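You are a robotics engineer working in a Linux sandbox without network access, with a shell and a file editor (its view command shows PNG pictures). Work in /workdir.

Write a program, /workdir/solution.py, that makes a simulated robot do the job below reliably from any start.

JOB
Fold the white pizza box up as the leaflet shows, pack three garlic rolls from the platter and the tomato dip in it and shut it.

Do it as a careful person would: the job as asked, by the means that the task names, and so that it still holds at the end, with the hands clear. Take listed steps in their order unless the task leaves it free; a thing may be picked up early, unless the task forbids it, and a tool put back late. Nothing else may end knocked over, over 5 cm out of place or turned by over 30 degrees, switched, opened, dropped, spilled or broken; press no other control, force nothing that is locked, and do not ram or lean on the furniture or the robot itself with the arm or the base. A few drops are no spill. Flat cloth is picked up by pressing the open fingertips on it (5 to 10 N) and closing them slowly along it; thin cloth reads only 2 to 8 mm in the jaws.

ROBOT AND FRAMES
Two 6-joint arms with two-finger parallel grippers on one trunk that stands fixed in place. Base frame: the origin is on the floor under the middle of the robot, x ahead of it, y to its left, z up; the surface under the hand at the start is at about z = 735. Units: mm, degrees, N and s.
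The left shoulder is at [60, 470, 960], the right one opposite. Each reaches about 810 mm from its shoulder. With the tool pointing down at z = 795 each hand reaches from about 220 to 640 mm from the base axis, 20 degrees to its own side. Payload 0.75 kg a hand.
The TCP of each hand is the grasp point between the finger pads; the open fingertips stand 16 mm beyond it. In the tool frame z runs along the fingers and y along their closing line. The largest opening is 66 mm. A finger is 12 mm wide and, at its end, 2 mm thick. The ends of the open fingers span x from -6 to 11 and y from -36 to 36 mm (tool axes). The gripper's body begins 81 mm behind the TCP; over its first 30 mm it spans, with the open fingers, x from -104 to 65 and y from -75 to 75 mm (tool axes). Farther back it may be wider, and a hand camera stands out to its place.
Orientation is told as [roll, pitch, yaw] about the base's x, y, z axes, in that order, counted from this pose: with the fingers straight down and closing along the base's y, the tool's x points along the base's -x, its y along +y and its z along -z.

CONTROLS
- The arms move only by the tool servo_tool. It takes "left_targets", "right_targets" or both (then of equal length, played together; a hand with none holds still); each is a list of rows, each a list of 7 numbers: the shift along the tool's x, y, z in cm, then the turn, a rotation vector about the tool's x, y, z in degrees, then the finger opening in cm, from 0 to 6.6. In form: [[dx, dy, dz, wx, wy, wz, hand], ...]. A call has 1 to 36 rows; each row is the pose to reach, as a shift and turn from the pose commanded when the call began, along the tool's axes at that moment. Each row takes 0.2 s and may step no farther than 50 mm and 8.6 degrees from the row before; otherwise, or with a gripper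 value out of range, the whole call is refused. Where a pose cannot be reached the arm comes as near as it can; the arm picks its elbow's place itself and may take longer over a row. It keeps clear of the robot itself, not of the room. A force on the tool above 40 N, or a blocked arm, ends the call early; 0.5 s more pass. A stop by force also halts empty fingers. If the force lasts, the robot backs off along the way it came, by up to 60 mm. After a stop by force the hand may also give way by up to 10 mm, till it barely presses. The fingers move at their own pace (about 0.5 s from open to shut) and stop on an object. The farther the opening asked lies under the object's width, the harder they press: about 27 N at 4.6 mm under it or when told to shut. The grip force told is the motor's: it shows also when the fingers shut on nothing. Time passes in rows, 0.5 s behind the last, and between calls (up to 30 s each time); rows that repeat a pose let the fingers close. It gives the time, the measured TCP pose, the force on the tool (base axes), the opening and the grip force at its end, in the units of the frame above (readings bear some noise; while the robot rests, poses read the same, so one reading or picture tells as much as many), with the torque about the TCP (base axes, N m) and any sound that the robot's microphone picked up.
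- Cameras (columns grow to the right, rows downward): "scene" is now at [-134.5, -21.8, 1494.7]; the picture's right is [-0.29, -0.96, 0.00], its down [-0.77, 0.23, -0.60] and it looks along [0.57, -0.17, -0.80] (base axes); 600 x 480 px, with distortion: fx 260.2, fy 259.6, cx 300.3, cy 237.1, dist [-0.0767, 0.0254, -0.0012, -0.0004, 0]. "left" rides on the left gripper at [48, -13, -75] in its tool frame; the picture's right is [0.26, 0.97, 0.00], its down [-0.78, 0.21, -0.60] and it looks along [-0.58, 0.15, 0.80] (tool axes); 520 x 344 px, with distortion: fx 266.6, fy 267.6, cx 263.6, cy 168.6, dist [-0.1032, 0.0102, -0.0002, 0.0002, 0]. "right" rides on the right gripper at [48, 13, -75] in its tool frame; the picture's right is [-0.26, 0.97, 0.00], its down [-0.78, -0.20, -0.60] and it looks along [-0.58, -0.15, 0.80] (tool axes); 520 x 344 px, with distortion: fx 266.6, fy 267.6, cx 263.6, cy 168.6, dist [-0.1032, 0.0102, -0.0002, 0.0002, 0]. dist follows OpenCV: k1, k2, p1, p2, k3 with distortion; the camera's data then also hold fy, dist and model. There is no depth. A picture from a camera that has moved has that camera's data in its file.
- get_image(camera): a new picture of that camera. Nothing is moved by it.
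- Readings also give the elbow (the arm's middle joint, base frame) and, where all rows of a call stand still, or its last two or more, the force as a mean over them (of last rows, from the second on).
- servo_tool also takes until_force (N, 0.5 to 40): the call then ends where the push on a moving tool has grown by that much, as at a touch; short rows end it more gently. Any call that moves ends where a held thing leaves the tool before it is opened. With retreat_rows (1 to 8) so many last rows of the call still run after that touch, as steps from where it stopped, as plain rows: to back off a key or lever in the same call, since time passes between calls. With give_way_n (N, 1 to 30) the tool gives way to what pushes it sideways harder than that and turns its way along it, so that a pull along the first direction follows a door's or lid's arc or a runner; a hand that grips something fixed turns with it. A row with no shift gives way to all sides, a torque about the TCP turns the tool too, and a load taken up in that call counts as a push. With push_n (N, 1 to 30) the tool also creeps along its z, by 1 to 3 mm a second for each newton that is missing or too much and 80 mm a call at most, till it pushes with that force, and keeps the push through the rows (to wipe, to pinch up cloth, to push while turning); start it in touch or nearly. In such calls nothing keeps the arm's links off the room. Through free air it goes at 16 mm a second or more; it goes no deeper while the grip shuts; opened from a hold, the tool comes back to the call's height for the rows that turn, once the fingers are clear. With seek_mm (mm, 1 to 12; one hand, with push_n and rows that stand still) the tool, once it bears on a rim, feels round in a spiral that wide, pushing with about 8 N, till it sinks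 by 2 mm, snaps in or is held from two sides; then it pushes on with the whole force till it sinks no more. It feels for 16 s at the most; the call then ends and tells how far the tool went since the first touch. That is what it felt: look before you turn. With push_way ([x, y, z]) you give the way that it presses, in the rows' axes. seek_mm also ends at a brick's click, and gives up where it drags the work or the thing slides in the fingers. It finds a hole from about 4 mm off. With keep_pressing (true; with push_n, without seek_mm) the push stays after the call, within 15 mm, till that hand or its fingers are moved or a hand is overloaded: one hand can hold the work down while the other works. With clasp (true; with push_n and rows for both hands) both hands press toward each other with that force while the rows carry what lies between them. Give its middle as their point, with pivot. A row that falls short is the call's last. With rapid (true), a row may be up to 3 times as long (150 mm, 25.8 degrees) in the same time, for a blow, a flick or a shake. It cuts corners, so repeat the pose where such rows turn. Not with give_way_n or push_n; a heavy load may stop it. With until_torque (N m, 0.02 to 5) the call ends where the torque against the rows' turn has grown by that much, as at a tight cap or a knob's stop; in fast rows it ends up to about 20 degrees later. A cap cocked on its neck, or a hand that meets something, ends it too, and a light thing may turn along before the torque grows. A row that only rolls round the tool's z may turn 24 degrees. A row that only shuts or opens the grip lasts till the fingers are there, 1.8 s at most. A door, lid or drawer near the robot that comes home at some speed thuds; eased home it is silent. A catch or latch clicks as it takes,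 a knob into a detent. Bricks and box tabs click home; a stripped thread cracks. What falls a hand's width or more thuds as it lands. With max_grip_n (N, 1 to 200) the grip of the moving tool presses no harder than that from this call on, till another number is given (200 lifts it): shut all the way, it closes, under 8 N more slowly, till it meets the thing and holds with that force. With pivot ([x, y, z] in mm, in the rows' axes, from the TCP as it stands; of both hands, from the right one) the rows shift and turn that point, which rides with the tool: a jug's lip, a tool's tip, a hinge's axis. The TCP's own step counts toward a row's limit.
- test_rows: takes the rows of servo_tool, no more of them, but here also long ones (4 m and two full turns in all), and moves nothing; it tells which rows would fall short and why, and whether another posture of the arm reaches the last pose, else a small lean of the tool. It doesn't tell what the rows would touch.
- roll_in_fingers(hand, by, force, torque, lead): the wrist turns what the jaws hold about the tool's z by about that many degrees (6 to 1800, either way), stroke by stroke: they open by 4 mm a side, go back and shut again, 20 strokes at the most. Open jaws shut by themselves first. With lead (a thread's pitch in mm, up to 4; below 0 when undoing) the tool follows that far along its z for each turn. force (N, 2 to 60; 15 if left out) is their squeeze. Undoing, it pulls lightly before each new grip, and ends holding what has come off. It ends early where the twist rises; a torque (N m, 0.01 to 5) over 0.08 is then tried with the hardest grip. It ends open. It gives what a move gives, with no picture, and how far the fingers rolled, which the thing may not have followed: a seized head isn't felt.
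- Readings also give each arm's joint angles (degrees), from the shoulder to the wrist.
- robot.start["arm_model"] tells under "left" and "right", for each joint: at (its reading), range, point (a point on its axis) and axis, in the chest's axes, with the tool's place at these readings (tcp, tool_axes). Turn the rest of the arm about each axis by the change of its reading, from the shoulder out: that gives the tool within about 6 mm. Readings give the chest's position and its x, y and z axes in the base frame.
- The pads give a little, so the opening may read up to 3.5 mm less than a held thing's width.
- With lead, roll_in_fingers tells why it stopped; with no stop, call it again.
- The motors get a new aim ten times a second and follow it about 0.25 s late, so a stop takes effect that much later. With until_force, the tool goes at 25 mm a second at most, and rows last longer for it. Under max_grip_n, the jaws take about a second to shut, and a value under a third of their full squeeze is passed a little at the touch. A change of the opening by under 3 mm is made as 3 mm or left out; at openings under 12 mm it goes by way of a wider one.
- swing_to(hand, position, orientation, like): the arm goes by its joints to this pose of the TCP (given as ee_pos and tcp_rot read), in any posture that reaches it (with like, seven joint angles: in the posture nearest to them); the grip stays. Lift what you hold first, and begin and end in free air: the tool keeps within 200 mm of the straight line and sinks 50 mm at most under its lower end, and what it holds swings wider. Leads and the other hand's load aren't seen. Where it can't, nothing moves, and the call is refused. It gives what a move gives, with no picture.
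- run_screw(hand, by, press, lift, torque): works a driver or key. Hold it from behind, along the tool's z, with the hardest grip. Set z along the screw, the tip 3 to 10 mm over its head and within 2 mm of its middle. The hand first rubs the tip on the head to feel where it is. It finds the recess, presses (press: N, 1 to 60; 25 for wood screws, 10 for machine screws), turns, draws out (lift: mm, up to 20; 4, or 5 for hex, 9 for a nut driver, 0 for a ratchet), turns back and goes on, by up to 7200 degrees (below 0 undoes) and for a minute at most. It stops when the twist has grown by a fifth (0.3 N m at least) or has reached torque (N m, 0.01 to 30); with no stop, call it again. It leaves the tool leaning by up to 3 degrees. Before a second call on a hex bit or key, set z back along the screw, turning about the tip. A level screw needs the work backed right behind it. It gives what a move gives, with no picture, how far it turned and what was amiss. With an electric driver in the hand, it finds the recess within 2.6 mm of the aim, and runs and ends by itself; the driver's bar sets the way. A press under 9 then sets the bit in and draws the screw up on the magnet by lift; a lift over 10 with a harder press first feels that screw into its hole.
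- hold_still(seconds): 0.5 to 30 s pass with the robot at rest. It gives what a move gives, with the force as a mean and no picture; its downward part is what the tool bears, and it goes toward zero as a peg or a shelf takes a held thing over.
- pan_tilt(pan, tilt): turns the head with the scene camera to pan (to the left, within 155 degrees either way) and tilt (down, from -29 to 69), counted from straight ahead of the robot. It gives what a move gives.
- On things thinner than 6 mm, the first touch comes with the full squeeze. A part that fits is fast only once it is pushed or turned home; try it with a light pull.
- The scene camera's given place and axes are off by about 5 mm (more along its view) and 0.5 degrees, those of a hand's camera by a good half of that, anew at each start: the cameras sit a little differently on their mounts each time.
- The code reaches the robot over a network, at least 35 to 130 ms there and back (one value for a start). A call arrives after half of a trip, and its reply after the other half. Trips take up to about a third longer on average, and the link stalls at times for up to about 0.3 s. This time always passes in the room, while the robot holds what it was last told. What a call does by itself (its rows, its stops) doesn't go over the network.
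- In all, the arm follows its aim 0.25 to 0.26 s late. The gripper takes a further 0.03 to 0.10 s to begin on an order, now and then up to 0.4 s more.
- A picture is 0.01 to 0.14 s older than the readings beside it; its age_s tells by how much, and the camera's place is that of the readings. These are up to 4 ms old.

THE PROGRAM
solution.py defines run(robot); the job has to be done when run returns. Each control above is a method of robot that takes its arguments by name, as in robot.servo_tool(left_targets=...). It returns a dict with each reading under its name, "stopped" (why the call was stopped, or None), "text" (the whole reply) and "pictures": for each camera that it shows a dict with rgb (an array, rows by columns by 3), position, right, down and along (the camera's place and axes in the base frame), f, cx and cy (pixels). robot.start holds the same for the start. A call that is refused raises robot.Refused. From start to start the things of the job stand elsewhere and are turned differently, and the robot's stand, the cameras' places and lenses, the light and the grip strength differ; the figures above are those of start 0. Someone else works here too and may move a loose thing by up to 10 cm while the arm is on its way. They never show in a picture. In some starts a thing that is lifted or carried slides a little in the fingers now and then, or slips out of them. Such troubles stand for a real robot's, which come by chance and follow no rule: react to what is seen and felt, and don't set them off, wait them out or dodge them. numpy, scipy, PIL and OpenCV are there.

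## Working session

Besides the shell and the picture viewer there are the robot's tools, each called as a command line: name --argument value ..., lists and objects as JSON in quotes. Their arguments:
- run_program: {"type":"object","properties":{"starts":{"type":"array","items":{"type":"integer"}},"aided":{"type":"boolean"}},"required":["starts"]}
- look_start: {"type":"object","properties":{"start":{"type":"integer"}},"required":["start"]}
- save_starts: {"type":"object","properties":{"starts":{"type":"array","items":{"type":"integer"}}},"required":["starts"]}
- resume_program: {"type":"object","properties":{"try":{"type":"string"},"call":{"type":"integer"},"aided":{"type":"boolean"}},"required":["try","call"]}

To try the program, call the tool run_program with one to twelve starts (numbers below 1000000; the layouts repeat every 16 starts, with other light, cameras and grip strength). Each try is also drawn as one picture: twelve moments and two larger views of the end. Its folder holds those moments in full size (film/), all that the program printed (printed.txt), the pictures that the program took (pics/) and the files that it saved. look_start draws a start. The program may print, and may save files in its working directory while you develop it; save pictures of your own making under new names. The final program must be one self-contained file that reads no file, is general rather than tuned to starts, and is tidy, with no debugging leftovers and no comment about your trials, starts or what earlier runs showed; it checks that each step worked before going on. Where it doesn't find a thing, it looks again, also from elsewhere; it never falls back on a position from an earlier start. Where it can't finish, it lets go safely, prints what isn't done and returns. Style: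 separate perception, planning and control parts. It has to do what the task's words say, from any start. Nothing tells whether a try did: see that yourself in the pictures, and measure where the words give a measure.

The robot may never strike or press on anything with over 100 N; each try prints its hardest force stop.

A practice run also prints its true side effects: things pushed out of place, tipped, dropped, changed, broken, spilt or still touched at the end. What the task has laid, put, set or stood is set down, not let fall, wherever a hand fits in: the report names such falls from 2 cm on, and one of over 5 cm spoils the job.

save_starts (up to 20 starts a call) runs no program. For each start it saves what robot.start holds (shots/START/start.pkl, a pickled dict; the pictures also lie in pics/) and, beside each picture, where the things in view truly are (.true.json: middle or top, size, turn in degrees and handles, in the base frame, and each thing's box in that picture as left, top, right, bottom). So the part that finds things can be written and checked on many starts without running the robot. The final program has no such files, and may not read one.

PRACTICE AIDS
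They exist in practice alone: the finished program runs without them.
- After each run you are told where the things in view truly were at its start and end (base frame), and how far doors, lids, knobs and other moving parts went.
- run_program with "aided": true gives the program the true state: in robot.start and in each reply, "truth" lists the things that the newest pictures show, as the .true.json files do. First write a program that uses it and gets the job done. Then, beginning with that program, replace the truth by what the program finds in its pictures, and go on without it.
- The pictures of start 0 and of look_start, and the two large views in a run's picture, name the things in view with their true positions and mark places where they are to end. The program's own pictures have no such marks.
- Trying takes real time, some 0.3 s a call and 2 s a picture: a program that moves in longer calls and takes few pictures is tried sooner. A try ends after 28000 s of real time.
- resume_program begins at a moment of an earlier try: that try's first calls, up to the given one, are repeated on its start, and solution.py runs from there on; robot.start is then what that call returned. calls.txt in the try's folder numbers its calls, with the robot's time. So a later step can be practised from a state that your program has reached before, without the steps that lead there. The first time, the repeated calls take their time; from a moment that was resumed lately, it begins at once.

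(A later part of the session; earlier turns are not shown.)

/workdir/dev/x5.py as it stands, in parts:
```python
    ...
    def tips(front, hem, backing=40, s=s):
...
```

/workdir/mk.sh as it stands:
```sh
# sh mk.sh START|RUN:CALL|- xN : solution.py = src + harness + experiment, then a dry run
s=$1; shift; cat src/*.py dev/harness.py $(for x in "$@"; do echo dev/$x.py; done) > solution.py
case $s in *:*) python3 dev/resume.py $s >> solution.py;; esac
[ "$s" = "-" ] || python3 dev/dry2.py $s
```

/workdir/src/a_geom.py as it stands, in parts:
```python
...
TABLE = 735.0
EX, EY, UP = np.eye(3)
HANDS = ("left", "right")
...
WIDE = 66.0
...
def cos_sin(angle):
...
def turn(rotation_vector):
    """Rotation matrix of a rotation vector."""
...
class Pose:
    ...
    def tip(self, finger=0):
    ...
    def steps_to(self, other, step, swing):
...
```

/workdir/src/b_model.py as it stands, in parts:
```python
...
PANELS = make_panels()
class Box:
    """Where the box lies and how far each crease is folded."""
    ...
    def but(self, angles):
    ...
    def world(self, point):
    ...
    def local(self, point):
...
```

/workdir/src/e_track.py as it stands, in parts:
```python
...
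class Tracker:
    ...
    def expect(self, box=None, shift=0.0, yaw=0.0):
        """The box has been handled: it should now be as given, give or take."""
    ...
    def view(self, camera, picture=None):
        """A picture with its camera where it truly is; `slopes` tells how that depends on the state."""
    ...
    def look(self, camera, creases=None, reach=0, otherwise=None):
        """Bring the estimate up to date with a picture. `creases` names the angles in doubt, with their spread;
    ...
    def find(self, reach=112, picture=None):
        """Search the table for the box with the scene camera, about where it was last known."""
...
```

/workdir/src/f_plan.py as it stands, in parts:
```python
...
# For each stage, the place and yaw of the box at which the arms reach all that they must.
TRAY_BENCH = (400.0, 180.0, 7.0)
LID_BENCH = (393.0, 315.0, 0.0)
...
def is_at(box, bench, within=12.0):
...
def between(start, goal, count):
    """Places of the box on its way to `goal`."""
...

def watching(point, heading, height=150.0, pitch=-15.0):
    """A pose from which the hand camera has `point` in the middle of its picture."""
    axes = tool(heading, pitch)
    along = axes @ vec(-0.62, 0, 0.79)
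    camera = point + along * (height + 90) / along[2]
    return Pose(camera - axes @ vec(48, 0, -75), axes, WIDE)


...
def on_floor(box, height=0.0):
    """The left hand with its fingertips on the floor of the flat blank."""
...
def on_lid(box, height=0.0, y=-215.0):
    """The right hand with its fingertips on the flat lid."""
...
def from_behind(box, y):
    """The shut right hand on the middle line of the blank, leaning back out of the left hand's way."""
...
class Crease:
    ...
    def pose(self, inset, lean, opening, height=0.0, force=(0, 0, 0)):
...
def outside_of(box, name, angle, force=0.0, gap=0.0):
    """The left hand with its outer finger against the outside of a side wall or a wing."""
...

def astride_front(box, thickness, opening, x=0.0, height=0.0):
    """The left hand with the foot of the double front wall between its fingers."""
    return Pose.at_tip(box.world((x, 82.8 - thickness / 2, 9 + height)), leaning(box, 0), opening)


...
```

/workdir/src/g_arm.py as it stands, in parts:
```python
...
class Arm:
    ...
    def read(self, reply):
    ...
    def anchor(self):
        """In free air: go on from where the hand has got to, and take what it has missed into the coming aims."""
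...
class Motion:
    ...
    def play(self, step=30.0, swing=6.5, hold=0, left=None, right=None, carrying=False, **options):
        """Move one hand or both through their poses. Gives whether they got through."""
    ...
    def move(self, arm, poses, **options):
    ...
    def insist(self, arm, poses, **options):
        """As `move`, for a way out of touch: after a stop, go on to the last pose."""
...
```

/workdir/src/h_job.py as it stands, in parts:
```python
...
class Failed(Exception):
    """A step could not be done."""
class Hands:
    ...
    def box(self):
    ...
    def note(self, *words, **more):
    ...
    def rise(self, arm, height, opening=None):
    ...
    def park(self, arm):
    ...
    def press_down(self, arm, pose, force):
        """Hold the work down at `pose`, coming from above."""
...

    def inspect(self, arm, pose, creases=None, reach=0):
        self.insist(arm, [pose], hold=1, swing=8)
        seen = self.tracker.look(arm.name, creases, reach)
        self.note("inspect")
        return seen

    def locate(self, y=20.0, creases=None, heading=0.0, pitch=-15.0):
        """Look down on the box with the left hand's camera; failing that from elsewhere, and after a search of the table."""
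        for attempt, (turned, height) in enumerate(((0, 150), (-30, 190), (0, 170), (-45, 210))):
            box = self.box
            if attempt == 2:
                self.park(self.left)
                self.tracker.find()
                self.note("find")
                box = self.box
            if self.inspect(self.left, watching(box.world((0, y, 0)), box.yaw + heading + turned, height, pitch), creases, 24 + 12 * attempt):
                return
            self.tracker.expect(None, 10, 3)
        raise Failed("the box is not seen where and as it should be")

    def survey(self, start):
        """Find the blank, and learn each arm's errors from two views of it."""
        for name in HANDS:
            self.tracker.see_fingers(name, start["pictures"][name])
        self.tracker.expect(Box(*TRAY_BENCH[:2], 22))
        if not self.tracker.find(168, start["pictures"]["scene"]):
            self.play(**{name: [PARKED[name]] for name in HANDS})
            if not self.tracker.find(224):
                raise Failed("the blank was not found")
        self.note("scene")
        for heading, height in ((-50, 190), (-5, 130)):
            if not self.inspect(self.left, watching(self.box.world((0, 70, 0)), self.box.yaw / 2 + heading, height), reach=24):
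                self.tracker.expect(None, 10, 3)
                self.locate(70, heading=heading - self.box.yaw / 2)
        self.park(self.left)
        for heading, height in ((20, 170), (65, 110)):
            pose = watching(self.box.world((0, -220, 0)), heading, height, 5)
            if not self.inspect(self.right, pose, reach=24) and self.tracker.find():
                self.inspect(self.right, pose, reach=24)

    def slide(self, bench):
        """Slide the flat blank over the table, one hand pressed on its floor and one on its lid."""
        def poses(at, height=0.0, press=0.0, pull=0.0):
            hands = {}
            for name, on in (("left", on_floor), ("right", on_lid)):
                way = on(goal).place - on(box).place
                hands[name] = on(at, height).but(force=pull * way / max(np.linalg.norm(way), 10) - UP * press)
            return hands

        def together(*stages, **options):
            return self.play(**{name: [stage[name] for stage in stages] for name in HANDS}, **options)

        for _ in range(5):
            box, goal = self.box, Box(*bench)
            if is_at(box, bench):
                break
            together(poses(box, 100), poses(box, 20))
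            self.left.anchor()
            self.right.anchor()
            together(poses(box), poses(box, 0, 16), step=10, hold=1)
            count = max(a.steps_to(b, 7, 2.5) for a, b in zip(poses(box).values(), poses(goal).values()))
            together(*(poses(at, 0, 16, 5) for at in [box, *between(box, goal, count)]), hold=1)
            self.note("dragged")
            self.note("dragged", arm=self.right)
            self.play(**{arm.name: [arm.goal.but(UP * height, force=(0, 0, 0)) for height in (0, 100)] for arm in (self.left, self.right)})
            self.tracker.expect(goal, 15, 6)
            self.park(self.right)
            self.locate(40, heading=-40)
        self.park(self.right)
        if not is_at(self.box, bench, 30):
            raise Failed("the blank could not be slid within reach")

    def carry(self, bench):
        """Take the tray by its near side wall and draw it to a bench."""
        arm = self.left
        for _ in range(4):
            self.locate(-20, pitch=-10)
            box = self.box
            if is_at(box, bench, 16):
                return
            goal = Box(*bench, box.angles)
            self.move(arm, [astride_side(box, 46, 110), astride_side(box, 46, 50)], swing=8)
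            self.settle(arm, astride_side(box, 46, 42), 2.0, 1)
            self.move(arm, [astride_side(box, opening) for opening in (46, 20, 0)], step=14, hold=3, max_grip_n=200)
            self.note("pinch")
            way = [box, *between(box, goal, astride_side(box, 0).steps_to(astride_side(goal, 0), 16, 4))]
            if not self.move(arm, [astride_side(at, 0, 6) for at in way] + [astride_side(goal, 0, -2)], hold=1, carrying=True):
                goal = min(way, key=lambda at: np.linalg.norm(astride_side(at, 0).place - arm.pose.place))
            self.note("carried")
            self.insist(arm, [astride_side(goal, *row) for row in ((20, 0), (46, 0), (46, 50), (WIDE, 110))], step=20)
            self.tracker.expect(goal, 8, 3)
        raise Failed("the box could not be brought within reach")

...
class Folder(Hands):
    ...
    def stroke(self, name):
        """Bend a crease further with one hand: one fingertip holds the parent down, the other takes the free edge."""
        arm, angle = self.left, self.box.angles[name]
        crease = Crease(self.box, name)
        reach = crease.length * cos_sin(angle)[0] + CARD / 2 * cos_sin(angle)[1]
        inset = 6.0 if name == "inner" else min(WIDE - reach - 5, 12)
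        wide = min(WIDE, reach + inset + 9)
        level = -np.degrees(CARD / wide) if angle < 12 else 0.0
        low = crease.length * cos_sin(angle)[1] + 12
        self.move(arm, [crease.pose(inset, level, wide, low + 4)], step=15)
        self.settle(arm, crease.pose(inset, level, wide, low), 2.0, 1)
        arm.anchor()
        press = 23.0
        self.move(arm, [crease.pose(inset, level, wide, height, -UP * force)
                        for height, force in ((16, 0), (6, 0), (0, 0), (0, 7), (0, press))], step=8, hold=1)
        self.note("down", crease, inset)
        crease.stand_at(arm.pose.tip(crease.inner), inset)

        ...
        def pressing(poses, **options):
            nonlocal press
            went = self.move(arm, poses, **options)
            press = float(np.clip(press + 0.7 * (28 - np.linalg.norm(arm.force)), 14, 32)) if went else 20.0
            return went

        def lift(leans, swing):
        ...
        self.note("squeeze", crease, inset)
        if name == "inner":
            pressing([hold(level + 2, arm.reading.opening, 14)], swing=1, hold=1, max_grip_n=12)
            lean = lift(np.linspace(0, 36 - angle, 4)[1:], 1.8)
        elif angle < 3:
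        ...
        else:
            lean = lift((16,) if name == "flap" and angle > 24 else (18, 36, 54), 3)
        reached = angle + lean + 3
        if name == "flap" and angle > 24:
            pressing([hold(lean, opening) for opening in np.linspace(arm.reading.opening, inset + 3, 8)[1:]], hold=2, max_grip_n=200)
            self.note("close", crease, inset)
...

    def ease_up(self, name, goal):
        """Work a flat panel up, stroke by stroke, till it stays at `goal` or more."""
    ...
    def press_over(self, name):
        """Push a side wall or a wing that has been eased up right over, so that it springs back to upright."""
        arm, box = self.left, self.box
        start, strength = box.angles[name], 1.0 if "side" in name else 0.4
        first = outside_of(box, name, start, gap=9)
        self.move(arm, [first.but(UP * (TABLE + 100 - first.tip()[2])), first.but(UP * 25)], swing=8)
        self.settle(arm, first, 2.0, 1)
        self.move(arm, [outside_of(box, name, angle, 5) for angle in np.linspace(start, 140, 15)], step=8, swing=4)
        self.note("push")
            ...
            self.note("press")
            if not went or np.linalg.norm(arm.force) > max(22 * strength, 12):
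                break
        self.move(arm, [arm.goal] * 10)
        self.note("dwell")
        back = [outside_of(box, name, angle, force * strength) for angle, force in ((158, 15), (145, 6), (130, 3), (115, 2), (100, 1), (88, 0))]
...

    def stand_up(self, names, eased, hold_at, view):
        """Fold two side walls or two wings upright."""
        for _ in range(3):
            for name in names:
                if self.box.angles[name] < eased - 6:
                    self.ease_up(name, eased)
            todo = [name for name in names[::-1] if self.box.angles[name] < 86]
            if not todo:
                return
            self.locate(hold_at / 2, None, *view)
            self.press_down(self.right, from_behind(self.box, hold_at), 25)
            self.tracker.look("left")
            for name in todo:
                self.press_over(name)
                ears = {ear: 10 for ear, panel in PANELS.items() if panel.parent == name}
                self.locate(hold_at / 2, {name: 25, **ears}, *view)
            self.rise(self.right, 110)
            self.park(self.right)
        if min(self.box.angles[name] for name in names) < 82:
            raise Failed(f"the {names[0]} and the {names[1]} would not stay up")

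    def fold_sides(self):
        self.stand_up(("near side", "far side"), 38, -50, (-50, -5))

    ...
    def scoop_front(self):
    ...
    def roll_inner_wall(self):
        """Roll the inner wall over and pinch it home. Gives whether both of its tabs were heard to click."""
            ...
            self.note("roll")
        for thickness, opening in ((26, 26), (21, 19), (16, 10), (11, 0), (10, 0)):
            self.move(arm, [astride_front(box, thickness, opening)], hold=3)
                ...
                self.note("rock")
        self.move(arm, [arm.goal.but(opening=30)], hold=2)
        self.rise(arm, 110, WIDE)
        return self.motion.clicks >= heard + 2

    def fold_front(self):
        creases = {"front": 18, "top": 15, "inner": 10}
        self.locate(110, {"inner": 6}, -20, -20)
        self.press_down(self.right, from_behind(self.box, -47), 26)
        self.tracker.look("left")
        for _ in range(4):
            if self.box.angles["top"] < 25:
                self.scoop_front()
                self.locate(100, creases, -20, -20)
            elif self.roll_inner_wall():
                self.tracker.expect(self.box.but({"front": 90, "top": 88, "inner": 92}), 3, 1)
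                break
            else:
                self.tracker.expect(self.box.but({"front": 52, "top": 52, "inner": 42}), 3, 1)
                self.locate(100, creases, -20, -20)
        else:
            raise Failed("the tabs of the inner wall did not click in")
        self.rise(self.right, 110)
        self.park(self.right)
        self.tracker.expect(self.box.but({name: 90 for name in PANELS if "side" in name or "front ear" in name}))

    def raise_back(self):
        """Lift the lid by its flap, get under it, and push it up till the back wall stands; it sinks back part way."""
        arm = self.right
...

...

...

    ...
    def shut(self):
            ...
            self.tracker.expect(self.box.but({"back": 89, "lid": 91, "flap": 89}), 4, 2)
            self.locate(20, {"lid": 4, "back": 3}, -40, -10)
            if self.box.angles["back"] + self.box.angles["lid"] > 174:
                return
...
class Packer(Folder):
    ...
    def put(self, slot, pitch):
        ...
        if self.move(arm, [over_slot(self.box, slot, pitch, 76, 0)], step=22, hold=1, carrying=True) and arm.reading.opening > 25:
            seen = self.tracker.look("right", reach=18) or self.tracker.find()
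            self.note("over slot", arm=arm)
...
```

View /workdir/tmp/a.jpg

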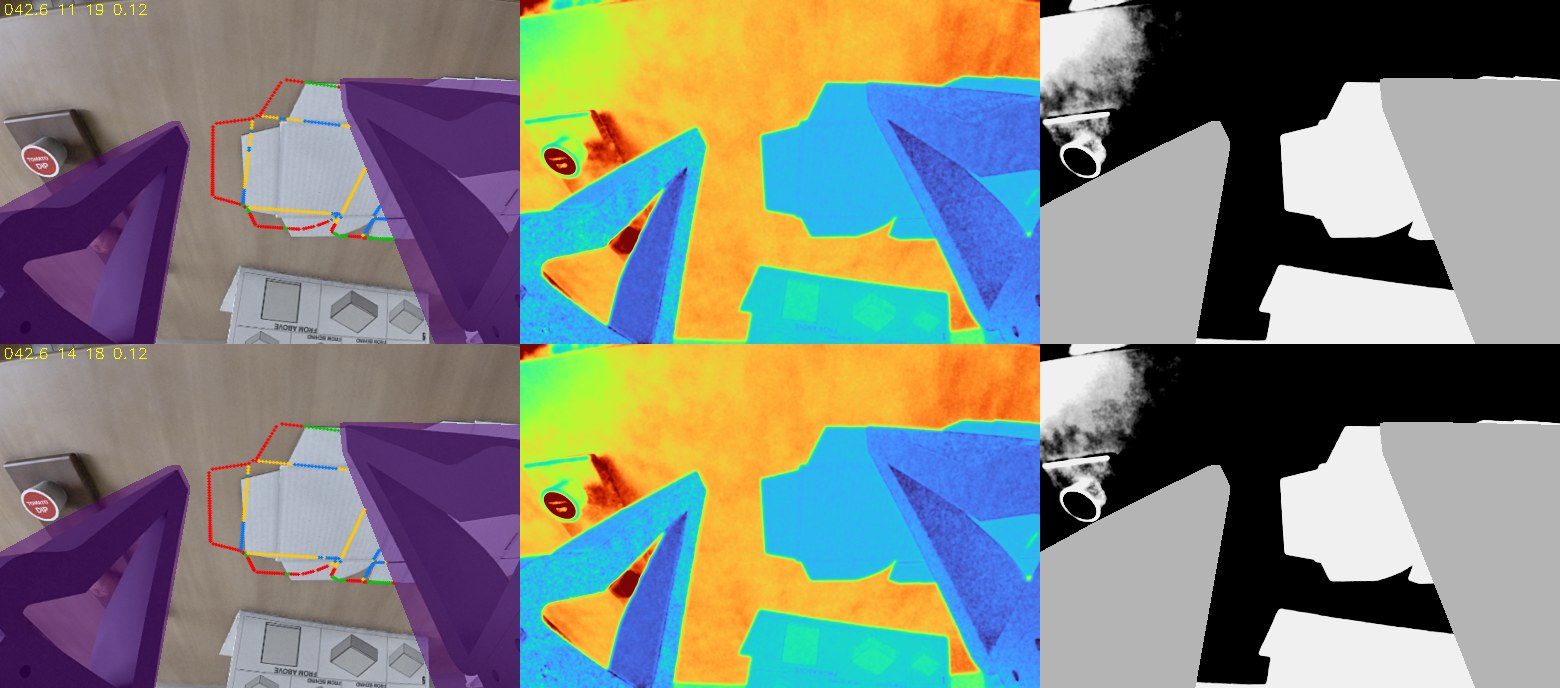

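```bash
cd /workdir && python3 - <<'E'
s=open('src/h_job.py').read()
def rep(a,b):
    global s
    assert a in s,a
    s=s.replace(a,b)
rep('''    def inspect(self, arm, pose, creases=None, reach=0):
        self.insist(arm, [pose], hold=1, swing=8)
        seen = self.tracker.look(arm.name, creases, reach)
''','''    def inspect(self, arm, pose, creases=None, reach=0, otherwise=None):
        self.insist(arm, [pose], hold=1, swing=8)
        seen = self.tracker.look(arm.name, creases, reach, otherwise)
''')
rep("def locate(self, y=20.0, creases=None, heading=0.0, pitch=-15.0):","def locate(self, y=20.0, creases=None, heading=0.0, pitch=-15.0, otherwise=None):")
rep('''            if self.inspect(self.left, watching(box.world((0, y, 0)), box.yaw + heading + turned, height, pitch), creases, 24 + 12 * attempt):
''','''            pose = watching(box.world((0, y, 0)), box.yaw + heading + turned, height, pitch)
            if self.inspect(self.left, pose, creases, 27 + 15 * attempt, otherwise):
''')
rep("self.box.yaw / 2 + heading, height), reach=24):","self.box.yaw / 2 + heading, height), reach=64):")
rep('''            if not self.inspect(self.right, pose, reach=24) and self.tracker.find():
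                self.inspect(self.right, pose, reach=24)''','''            if not self.inspect(self.right, pose, reach=72) and self.tracker.find():
                self.inspect(self.right, pose, reach=72)''')
a=s.index("    def slide(self, bench):"); b=s.index("    def carry(self")
s=s[:a]+'''    def slide(self, bench):
        """Slide the flat blank over the table, one hand pressed on its floor and one on its lid."""
        arms, goal = (self.left, self.right), Box(*bench)

        def hands(at, height=0.0):
            return on_floor(at, height), on_lid(at, height)

        def together(*stages, **options):
            return self.play(**{name: list(poses) for name, poses in zip(HANDS, zip(*stages))}, **options)

        def dragging(at, start):
            ways = [b.place - a.place for a, b in zip(hands(start), hands(goal))]
            return [pose.but(force=8 * way / max(np.linalg.norm(way), 6) - UP * 16) for pose, way in zip(hands(at), ways)]

        for _ in range(4):
            if is_at(self.box, bench, 10):
                break
            together([pose.but(opening=WIDE) for pose in hands(self.box, 100)], hold=1)
            for name in HANDS:
                self.tracker.look(name, reach=36)
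                self.note("over blank")
            at = aim = self.box
            together(hands(at, 20))
            for arm in arms:
                arm.anchor()
            together(hands(at), [pose.but(force=-UP * 16) for pose in hands(at)], step=10, hold=1)
            spots = [at.local(arm.pose.tip()) for arm in arms]
            for _ in range(4):
                last, aim = aim, Box(aim.x + goal.x - at.x, aim.y + goal.y - at.y, aim.yaw + goal.yaw - at.yaw)
                count = max(a.steps_to(b, 7, 2.5) for a, b in zip(hands(last), hands(aim)))
                went = together(*(dragging(each, at) for each in [last, *between(last, aim, count)]), hold=1)
                at = box_under(spots, [arm.pose.tip() for arm in arms])
                self.note("dragged %.0f %.0f %.0f" % (at.x, at.y, at.yaw))
                self.note("dragged", arm=self.right)
                if not went or is_at(at, bench, 6) or max(np.linalg.norm(arm.force) for arm in arms) > 34:
                    break
            stands = [arm.pose.but(opening=40) for arm in arms]
            together(stands, [pose.but(UP * 100) for pose in stands])
            self.tracker.expect(at, 12, 6)
            self.park(self.right)
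            self.locate(40, heading=-40)
        self.park(self.right)
        if not is_at(self.box, bench, 30):
            raise Failed("the blank could not be slid within reach")

'''+s[b:]
rep("0.7 * (28 - np.linalg.norm(arm.force))","0.7 * (27 - np.linalg.norm(arm.force))")
rep('''            lean = lift((16,) if name == "flap" and angle > 24 else (18, 36, 54), 3)
        reached = angle + lean + 3
        if name == "flap" and angle > 24:
''','''            lean = lift((17,) if closing else (18, 36, 54), 3)
        reached = angle + lean + 3
        if closing:
''')
rep("        low = crease.length * cos_sin(angle)[1] + 12\n","        low, closing = crease.length * cos_sin(angle)[1] + 12, angle > 24 and \"wing\" not in name\n")
a=s.index("    def stand_up("); b=s.index("    def fold_sides(")
s=s[:a]+'''    def stand_up(self, names, eased, hold_at, view):
        """Fold two side walls or two wings upright."""
        ears = {ear: 12 for ear, panel in PANELS.items() if panel.parent in names}
        for _ in range(3):
            for name in names:
                if self.box.angles[name] < eased - 6:
                    self.ease_up(name, eased)
            todo = [name for name in names[::-1] if self.box.angles[name] < 84]
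            if not todo:
                return
            self.locate(hold_at / 2, None, *view)
            self.press_down(self.right, from_behind(self.box, hold_at), 25)
            self.tracker.look("left")
            for name in todo:
                self.press_over(name)
            self.rise(self.right, 110)
            self.park(self.right)
            self.locate(PANELS[names[0]].hinge[1], {**{name: 25 for name in todo}, **ears}, view[0] / 2, -27)
        if min(self.box.angles[name] for name in names) < 80:
            raise Failed(f"the {names[0]} and the {names[1]} would not stay up")

'''+s[b:]
rep('''        arm, box = self.left, self.box
        start, strength = box.angles[name], 1.0 if "side" in name else 0.4
        first = outside_of(box, name, start, gap=9)
        self.move(arm, [first.but(UP * (TABLE + 100 - first.tip()[2])), first.but(UP * 25)], swing=8)
''','''        arm, box = self.left, self.box
        start, strength = box.angles[name], 1.0 if "side" in name else 0.4
        first = outside_of(box, name, start, gap=9)
        self.insist(arm, [arm.goal.but(UP * max(TABLE + 115 - arm.goal.tip()[2], 0)), first.but(UP * (TABLE + 115 - first.tip()[2])),
                          first.but(UP * 25)], swing=8)
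''')
rep('''            if not went or np.linalg.norm(arm.force) > max(22 * strength, 12):''','''            if not went or np.linalg.norm(arm.force) > max(25 * strength, 12):''')
rep("        self.move(arm, [arm.goal] * 10)\n","        self.move(arm, [arm.goal if went else outside_of(box, name, 161, 18 * strength)] * 10)\n")
a=s.index("        for thickness, opening in ((26, 26)"); b=s.index("        self.move(arm, [arm.goal.but(opening=30)], hold=2)")
s=s[:a]+'''        for height in (0, -3, 2):
            for thickness, opening in ((26, 26), (21, 19), (16, 10), (11, 0), (10, 0)):
                self.move(arm, [astride_front(box, thickness, opening, height)], hold=3)
                self.note("shut")
            if self.motion.clicks < heard + 2:
                self.move(arm, [astride_front(box, 10, 0, -4).but(force=-UP * 10)], step=3, hold=3)
                self.note("sink")
            if self.motion.clicks >= heard + 2:
                break
'''+s[b:]
rep('''        self.move(arm, [arm.goal.but(opening=30)], hold=2)
        self.rise(arm, 110, WIDE)''','''        self.move(arm, [astride_front(box, 10, 30)], hold=2)
        self.rise(arm, 110, WIDE)''')
a=s.index("    def fold_front(self):"); b=s.index("    def raise_back(")
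s=s[:a]+'''    def fold_front(self):
        creases, home = {"front": 18, "top": 15, "inner": 10}, {"front": 90, "top": 91, "inner": 89}
        self.locate(110, {"inner": 6}, -20, -20)
        self.press_down(self.right, from_behind(self.box, -47), 26)
        self.tracker.look("left")
        locked = False
        for _ in range(4):
            if self.box.angles["top"] < 25:
                self.scoop_front()
                self.locate(100, creases, -20, -20)
                continue
            locked = self.roll_inner_wall()
            if locked:
                break
            self.tracker.expect(self.box.but({"front": 52, "top": 52, "inner": 42}), 3, 1)
            self.locate(80, {name: 5 for name in creases}, -20, -25, home)
        if not locked and self.box.angles["front"] < 85:
            raise Failed("the tabs of the inner wall did not click in")
        self.rise(self.right, 110)
        self.park(self.right)
        self.tracker.expect(self.box.but({**home, **{name: 90 for name in PANELS if "side" in name or "front ear" in name}}), 3, 1)

'''+s[b:]
rep('''            self.locate(20, {"lid": 4, "back": 3}, -40, -10)
''','''            self.locate(0, {"lid": 5, "back": 3}, -40, -10, {"lid": 58, "flap": 55})
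''')
rep('''            seen = self.tracker.look("right", reach=18) or self.tracker.find()''','''            seen = self.tracker.look("right", reach=18) or self.tracker.look("scene", reach=18) or self.tracker.find()''')
open('src/h_job.py','w').write(s)
s=open('src/f_plan.py').read()
rep("def astride_front(box, thickness, opening, x=0.0, height=0.0):","def astride_front(box, thickness, opening, height=0.0):")
rep("box.world((x, 82.8 - thickness / 2, 9 + height))","box.world((0, 82.8 - thickness / 2, 9 + height))")
rep("TRAY_BENCH = (400.0, 180.0, 7.0)","TRAY_BENCH = (405.0, 185.0, 6.0)")
rep('''def watching(''','''def box_under(spots, tips):
    """The place of the flat blank, two spots of which lie under these fingertips."""
    def bearing(pair):
        return np.degrees(np.arctan2(*(pair[0] - pair[1])[1::-1]))
    yaw = bearing(tips) - bearing(spots)
    return Box(*(tips[0] - turn(UP * yaw) @ spots[0])[:2], yaw)


def watching(''')
open('src/f_plan.py','w').write(s)
E
cat dev/dryall.py dev/dry2.py; sh mk.sh 4 dryall 2>&1 | grep -v table | tail -20
```

```text
@guarded
def run(D):
    D.tracker.expect(Box(D.R.truth.x,D.R.truth.y,D.R.truth.yaw)); D.tracker.expect=(lambda f: lambda box=None,*a: f(box if box is None or box.yaw!=22 else None,*a))(D.tracker.expect)
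    roll=D.roll_inner_wall; D.roll_inner_wall=lambda: roll() or True
    def pack():
        D.park(D.left)
        for p,slot in zip(((272,-372),(727,-327),(660,-182),(362,-215)),SLOTS):
            D.inventory(); p=vec(*p,747); D.move(D.right,[over_food(p,h,WIDE) for h in(170,0,72)]); pitch=pitch_for(p); D.move(D.right,[over_slot(D.box,slot,max(pitch - 16, min(pitch + 8, 12)),h,0) for h in(76,0,100)])
        try: D.loose=lambda *a:[]; D.sweep(ROLL)
        except Failed: pass
        D.park(D.right)
    D.pack=pack
    do_steps(D); print([l for l in LOG if l[:2]=='##' or 'FAIL' in l],file=sys.stderr)
import sys,json,runpy,pickle,os,io,contextlib,glob,traceback; sys.path.insert(0,'dev')
from dry import *
class Fake2(Fake):
    def servo_tool(s,left_targets=None,right_targets=None,**k):
        for rows in (left_targets,right_targets):
            if rows:
                assert len(rows)<=36; a=np.array([[0]*7]+rows)
                assert np.linalg.norm(np.diff(a[:,:3],axis=0),axis=1).max()<=5.0,'step'
        return Fake.servo_tool(s,left_targets,right_targets,**k)
    def get_image(s,camera):
        r=Fake.get_image(s,camera); r['dry']=True; return r
if __name__=='__main__':
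    a=sys.argv[1]
    if ':' in a:
        d=glob.glob('runs/'+a.split(':')[0]+'*')[0]; log=pickle.load(open(d+'/out.pkl','rb')); n=a.split(':')[1]; first=pickle.load(open(d+'/fits.pkl','rb')).get('first',0); log=log[:int(n)-first+1]
        st=dict([e[2] for e in log if 'left_ee_pos' in e[2]][-1]); st['truth']=log[-1][2]['truth']; N=int(d.split('start')[1].split('_')[0])%16
        st['arm_model']=pickle.load(open(f'shots/{N}/start.pkl','rb'))['arm_model']; f=Fake2(N,st)
    else: f=Fake2(int(a)%16)
    f.start['dry']=True
    g=runpy.run_path('solution.py'); os.chdir('tmp')
    with contextlib.redirect_stdout(io.StringIO()): g['run'](f)
    print('dry ok',f.n,'calls')
['## 0 find the blank n=0 t=0', '## 1 slide it within reach n=5 t=0', ' 50   0s FAILED slide it within reach: the blank could not be slid within reach tip [-46  80 213] F [0 0 1] T [0. 0. 0.] g 66/10 | (407,173,2) ']
dry ok 50 calls
```

```bash
cd /workdir && python3 - <<'E'
s=open('src/h_job.py').read()
def rep(a,b):
    global s
    assert a in s,a
    s=s.replace(a,b)
rep('''        def dragging(at, start):
            ways = [b.place - a.place for a, b in zip(hands(start), hands(goal))]
            return [pose.but(force=8 * way / max(np.linalg.norm(way), 6) - UP * 16) for pose, way in zip(hands(at), ways)]
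''','''        def dragging(at):
            ways = [b.place - a.place for a, b in zip(hands(self.box), hands(goal))]
            return [pose.but(force=6 * way / max(np.linalg.norm(way), 10) - UP * 16) for pose, way in zip(hands(at), ways)]
''')
rep("dragging(each, at) for each","dragging(each) for each")
open('src/h_job.py','w').write(s)
E
sed -i "s/d=glob.glob('runs\/'+a.split(':')\[0\]+'\*')\[0\]/d=(glob.glob('runs\/'+a.split(':')[0].replace('.','_start')) or glob.glob('runs\/'+a.split(':')[0]+'*'))[0]/" dev/dry2.py; sh mk.sh 4 dryall 2>&1 | grep -v table | tail -20 | cut -c1-400; grep dragged tmp/log.txt | head -12 | cut -c1-100
```

```text
  !! 19 [('stroke', 1383), ('pressing', 1371)] {'left platform': 15}
  !! 30 [('stroke', 1383), ('pressing', 1371)] {'left platform': 5}
  !! 31 [('lift', 1377), ('pressing', 1371)] {'left platform': 11}
  !! 131 [('fold_ears', 1501), ('turn_ear', 1486)] {'hands': 12}
  !! 231 [('stroke', 1383), ('pressing', 1371)] {'left platform': 13}
  !! 275 [('stand_up', 1459), ('press_over', 1429)] {'left platform': 13}
['## 0 find the blank n=0 t=0', '## 1 slide it within reach n=5 t=0', '## 2 fold the sides up n=14 t=0', '## 3 fold the ears in n=103 t=0', '## 4 fold the front wall and lock the inner wall n=149 t=0', '## 5 crease the wings and the flap n=208 t=0', '## 6 raise the back wall and the lid n=317 t=0', '## 7 pack the rolls and the dip n=339 t=0', '## 8 shut the lid n=374 t=0']
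dry ok 394 calls
  9   0s dragged 403 196 8 tip [-11  61 -12] F [0 0 1] T [0. 0. 0.] g 40/10 | (407,173,2) 
  9   0s dragged tip [  10 -215  -14] F [0 0 0] T [-0. -0.  0.] g 40/10 | (407,173,2) 
 10   0s dragged 405 185 6 tip [ -8  51 -13] F [0 0 1] T [0. 0. 0.] g 40/10 | (407,173,2) 
 10   0s dragged tip [   5 -226  -13] F [0 0 0] T [-0. -0.  0.] g 40/10 | (407,173,2) 
```

```bash
cd /workdir && sh mk.sh - all
```

```text
(no output)
```

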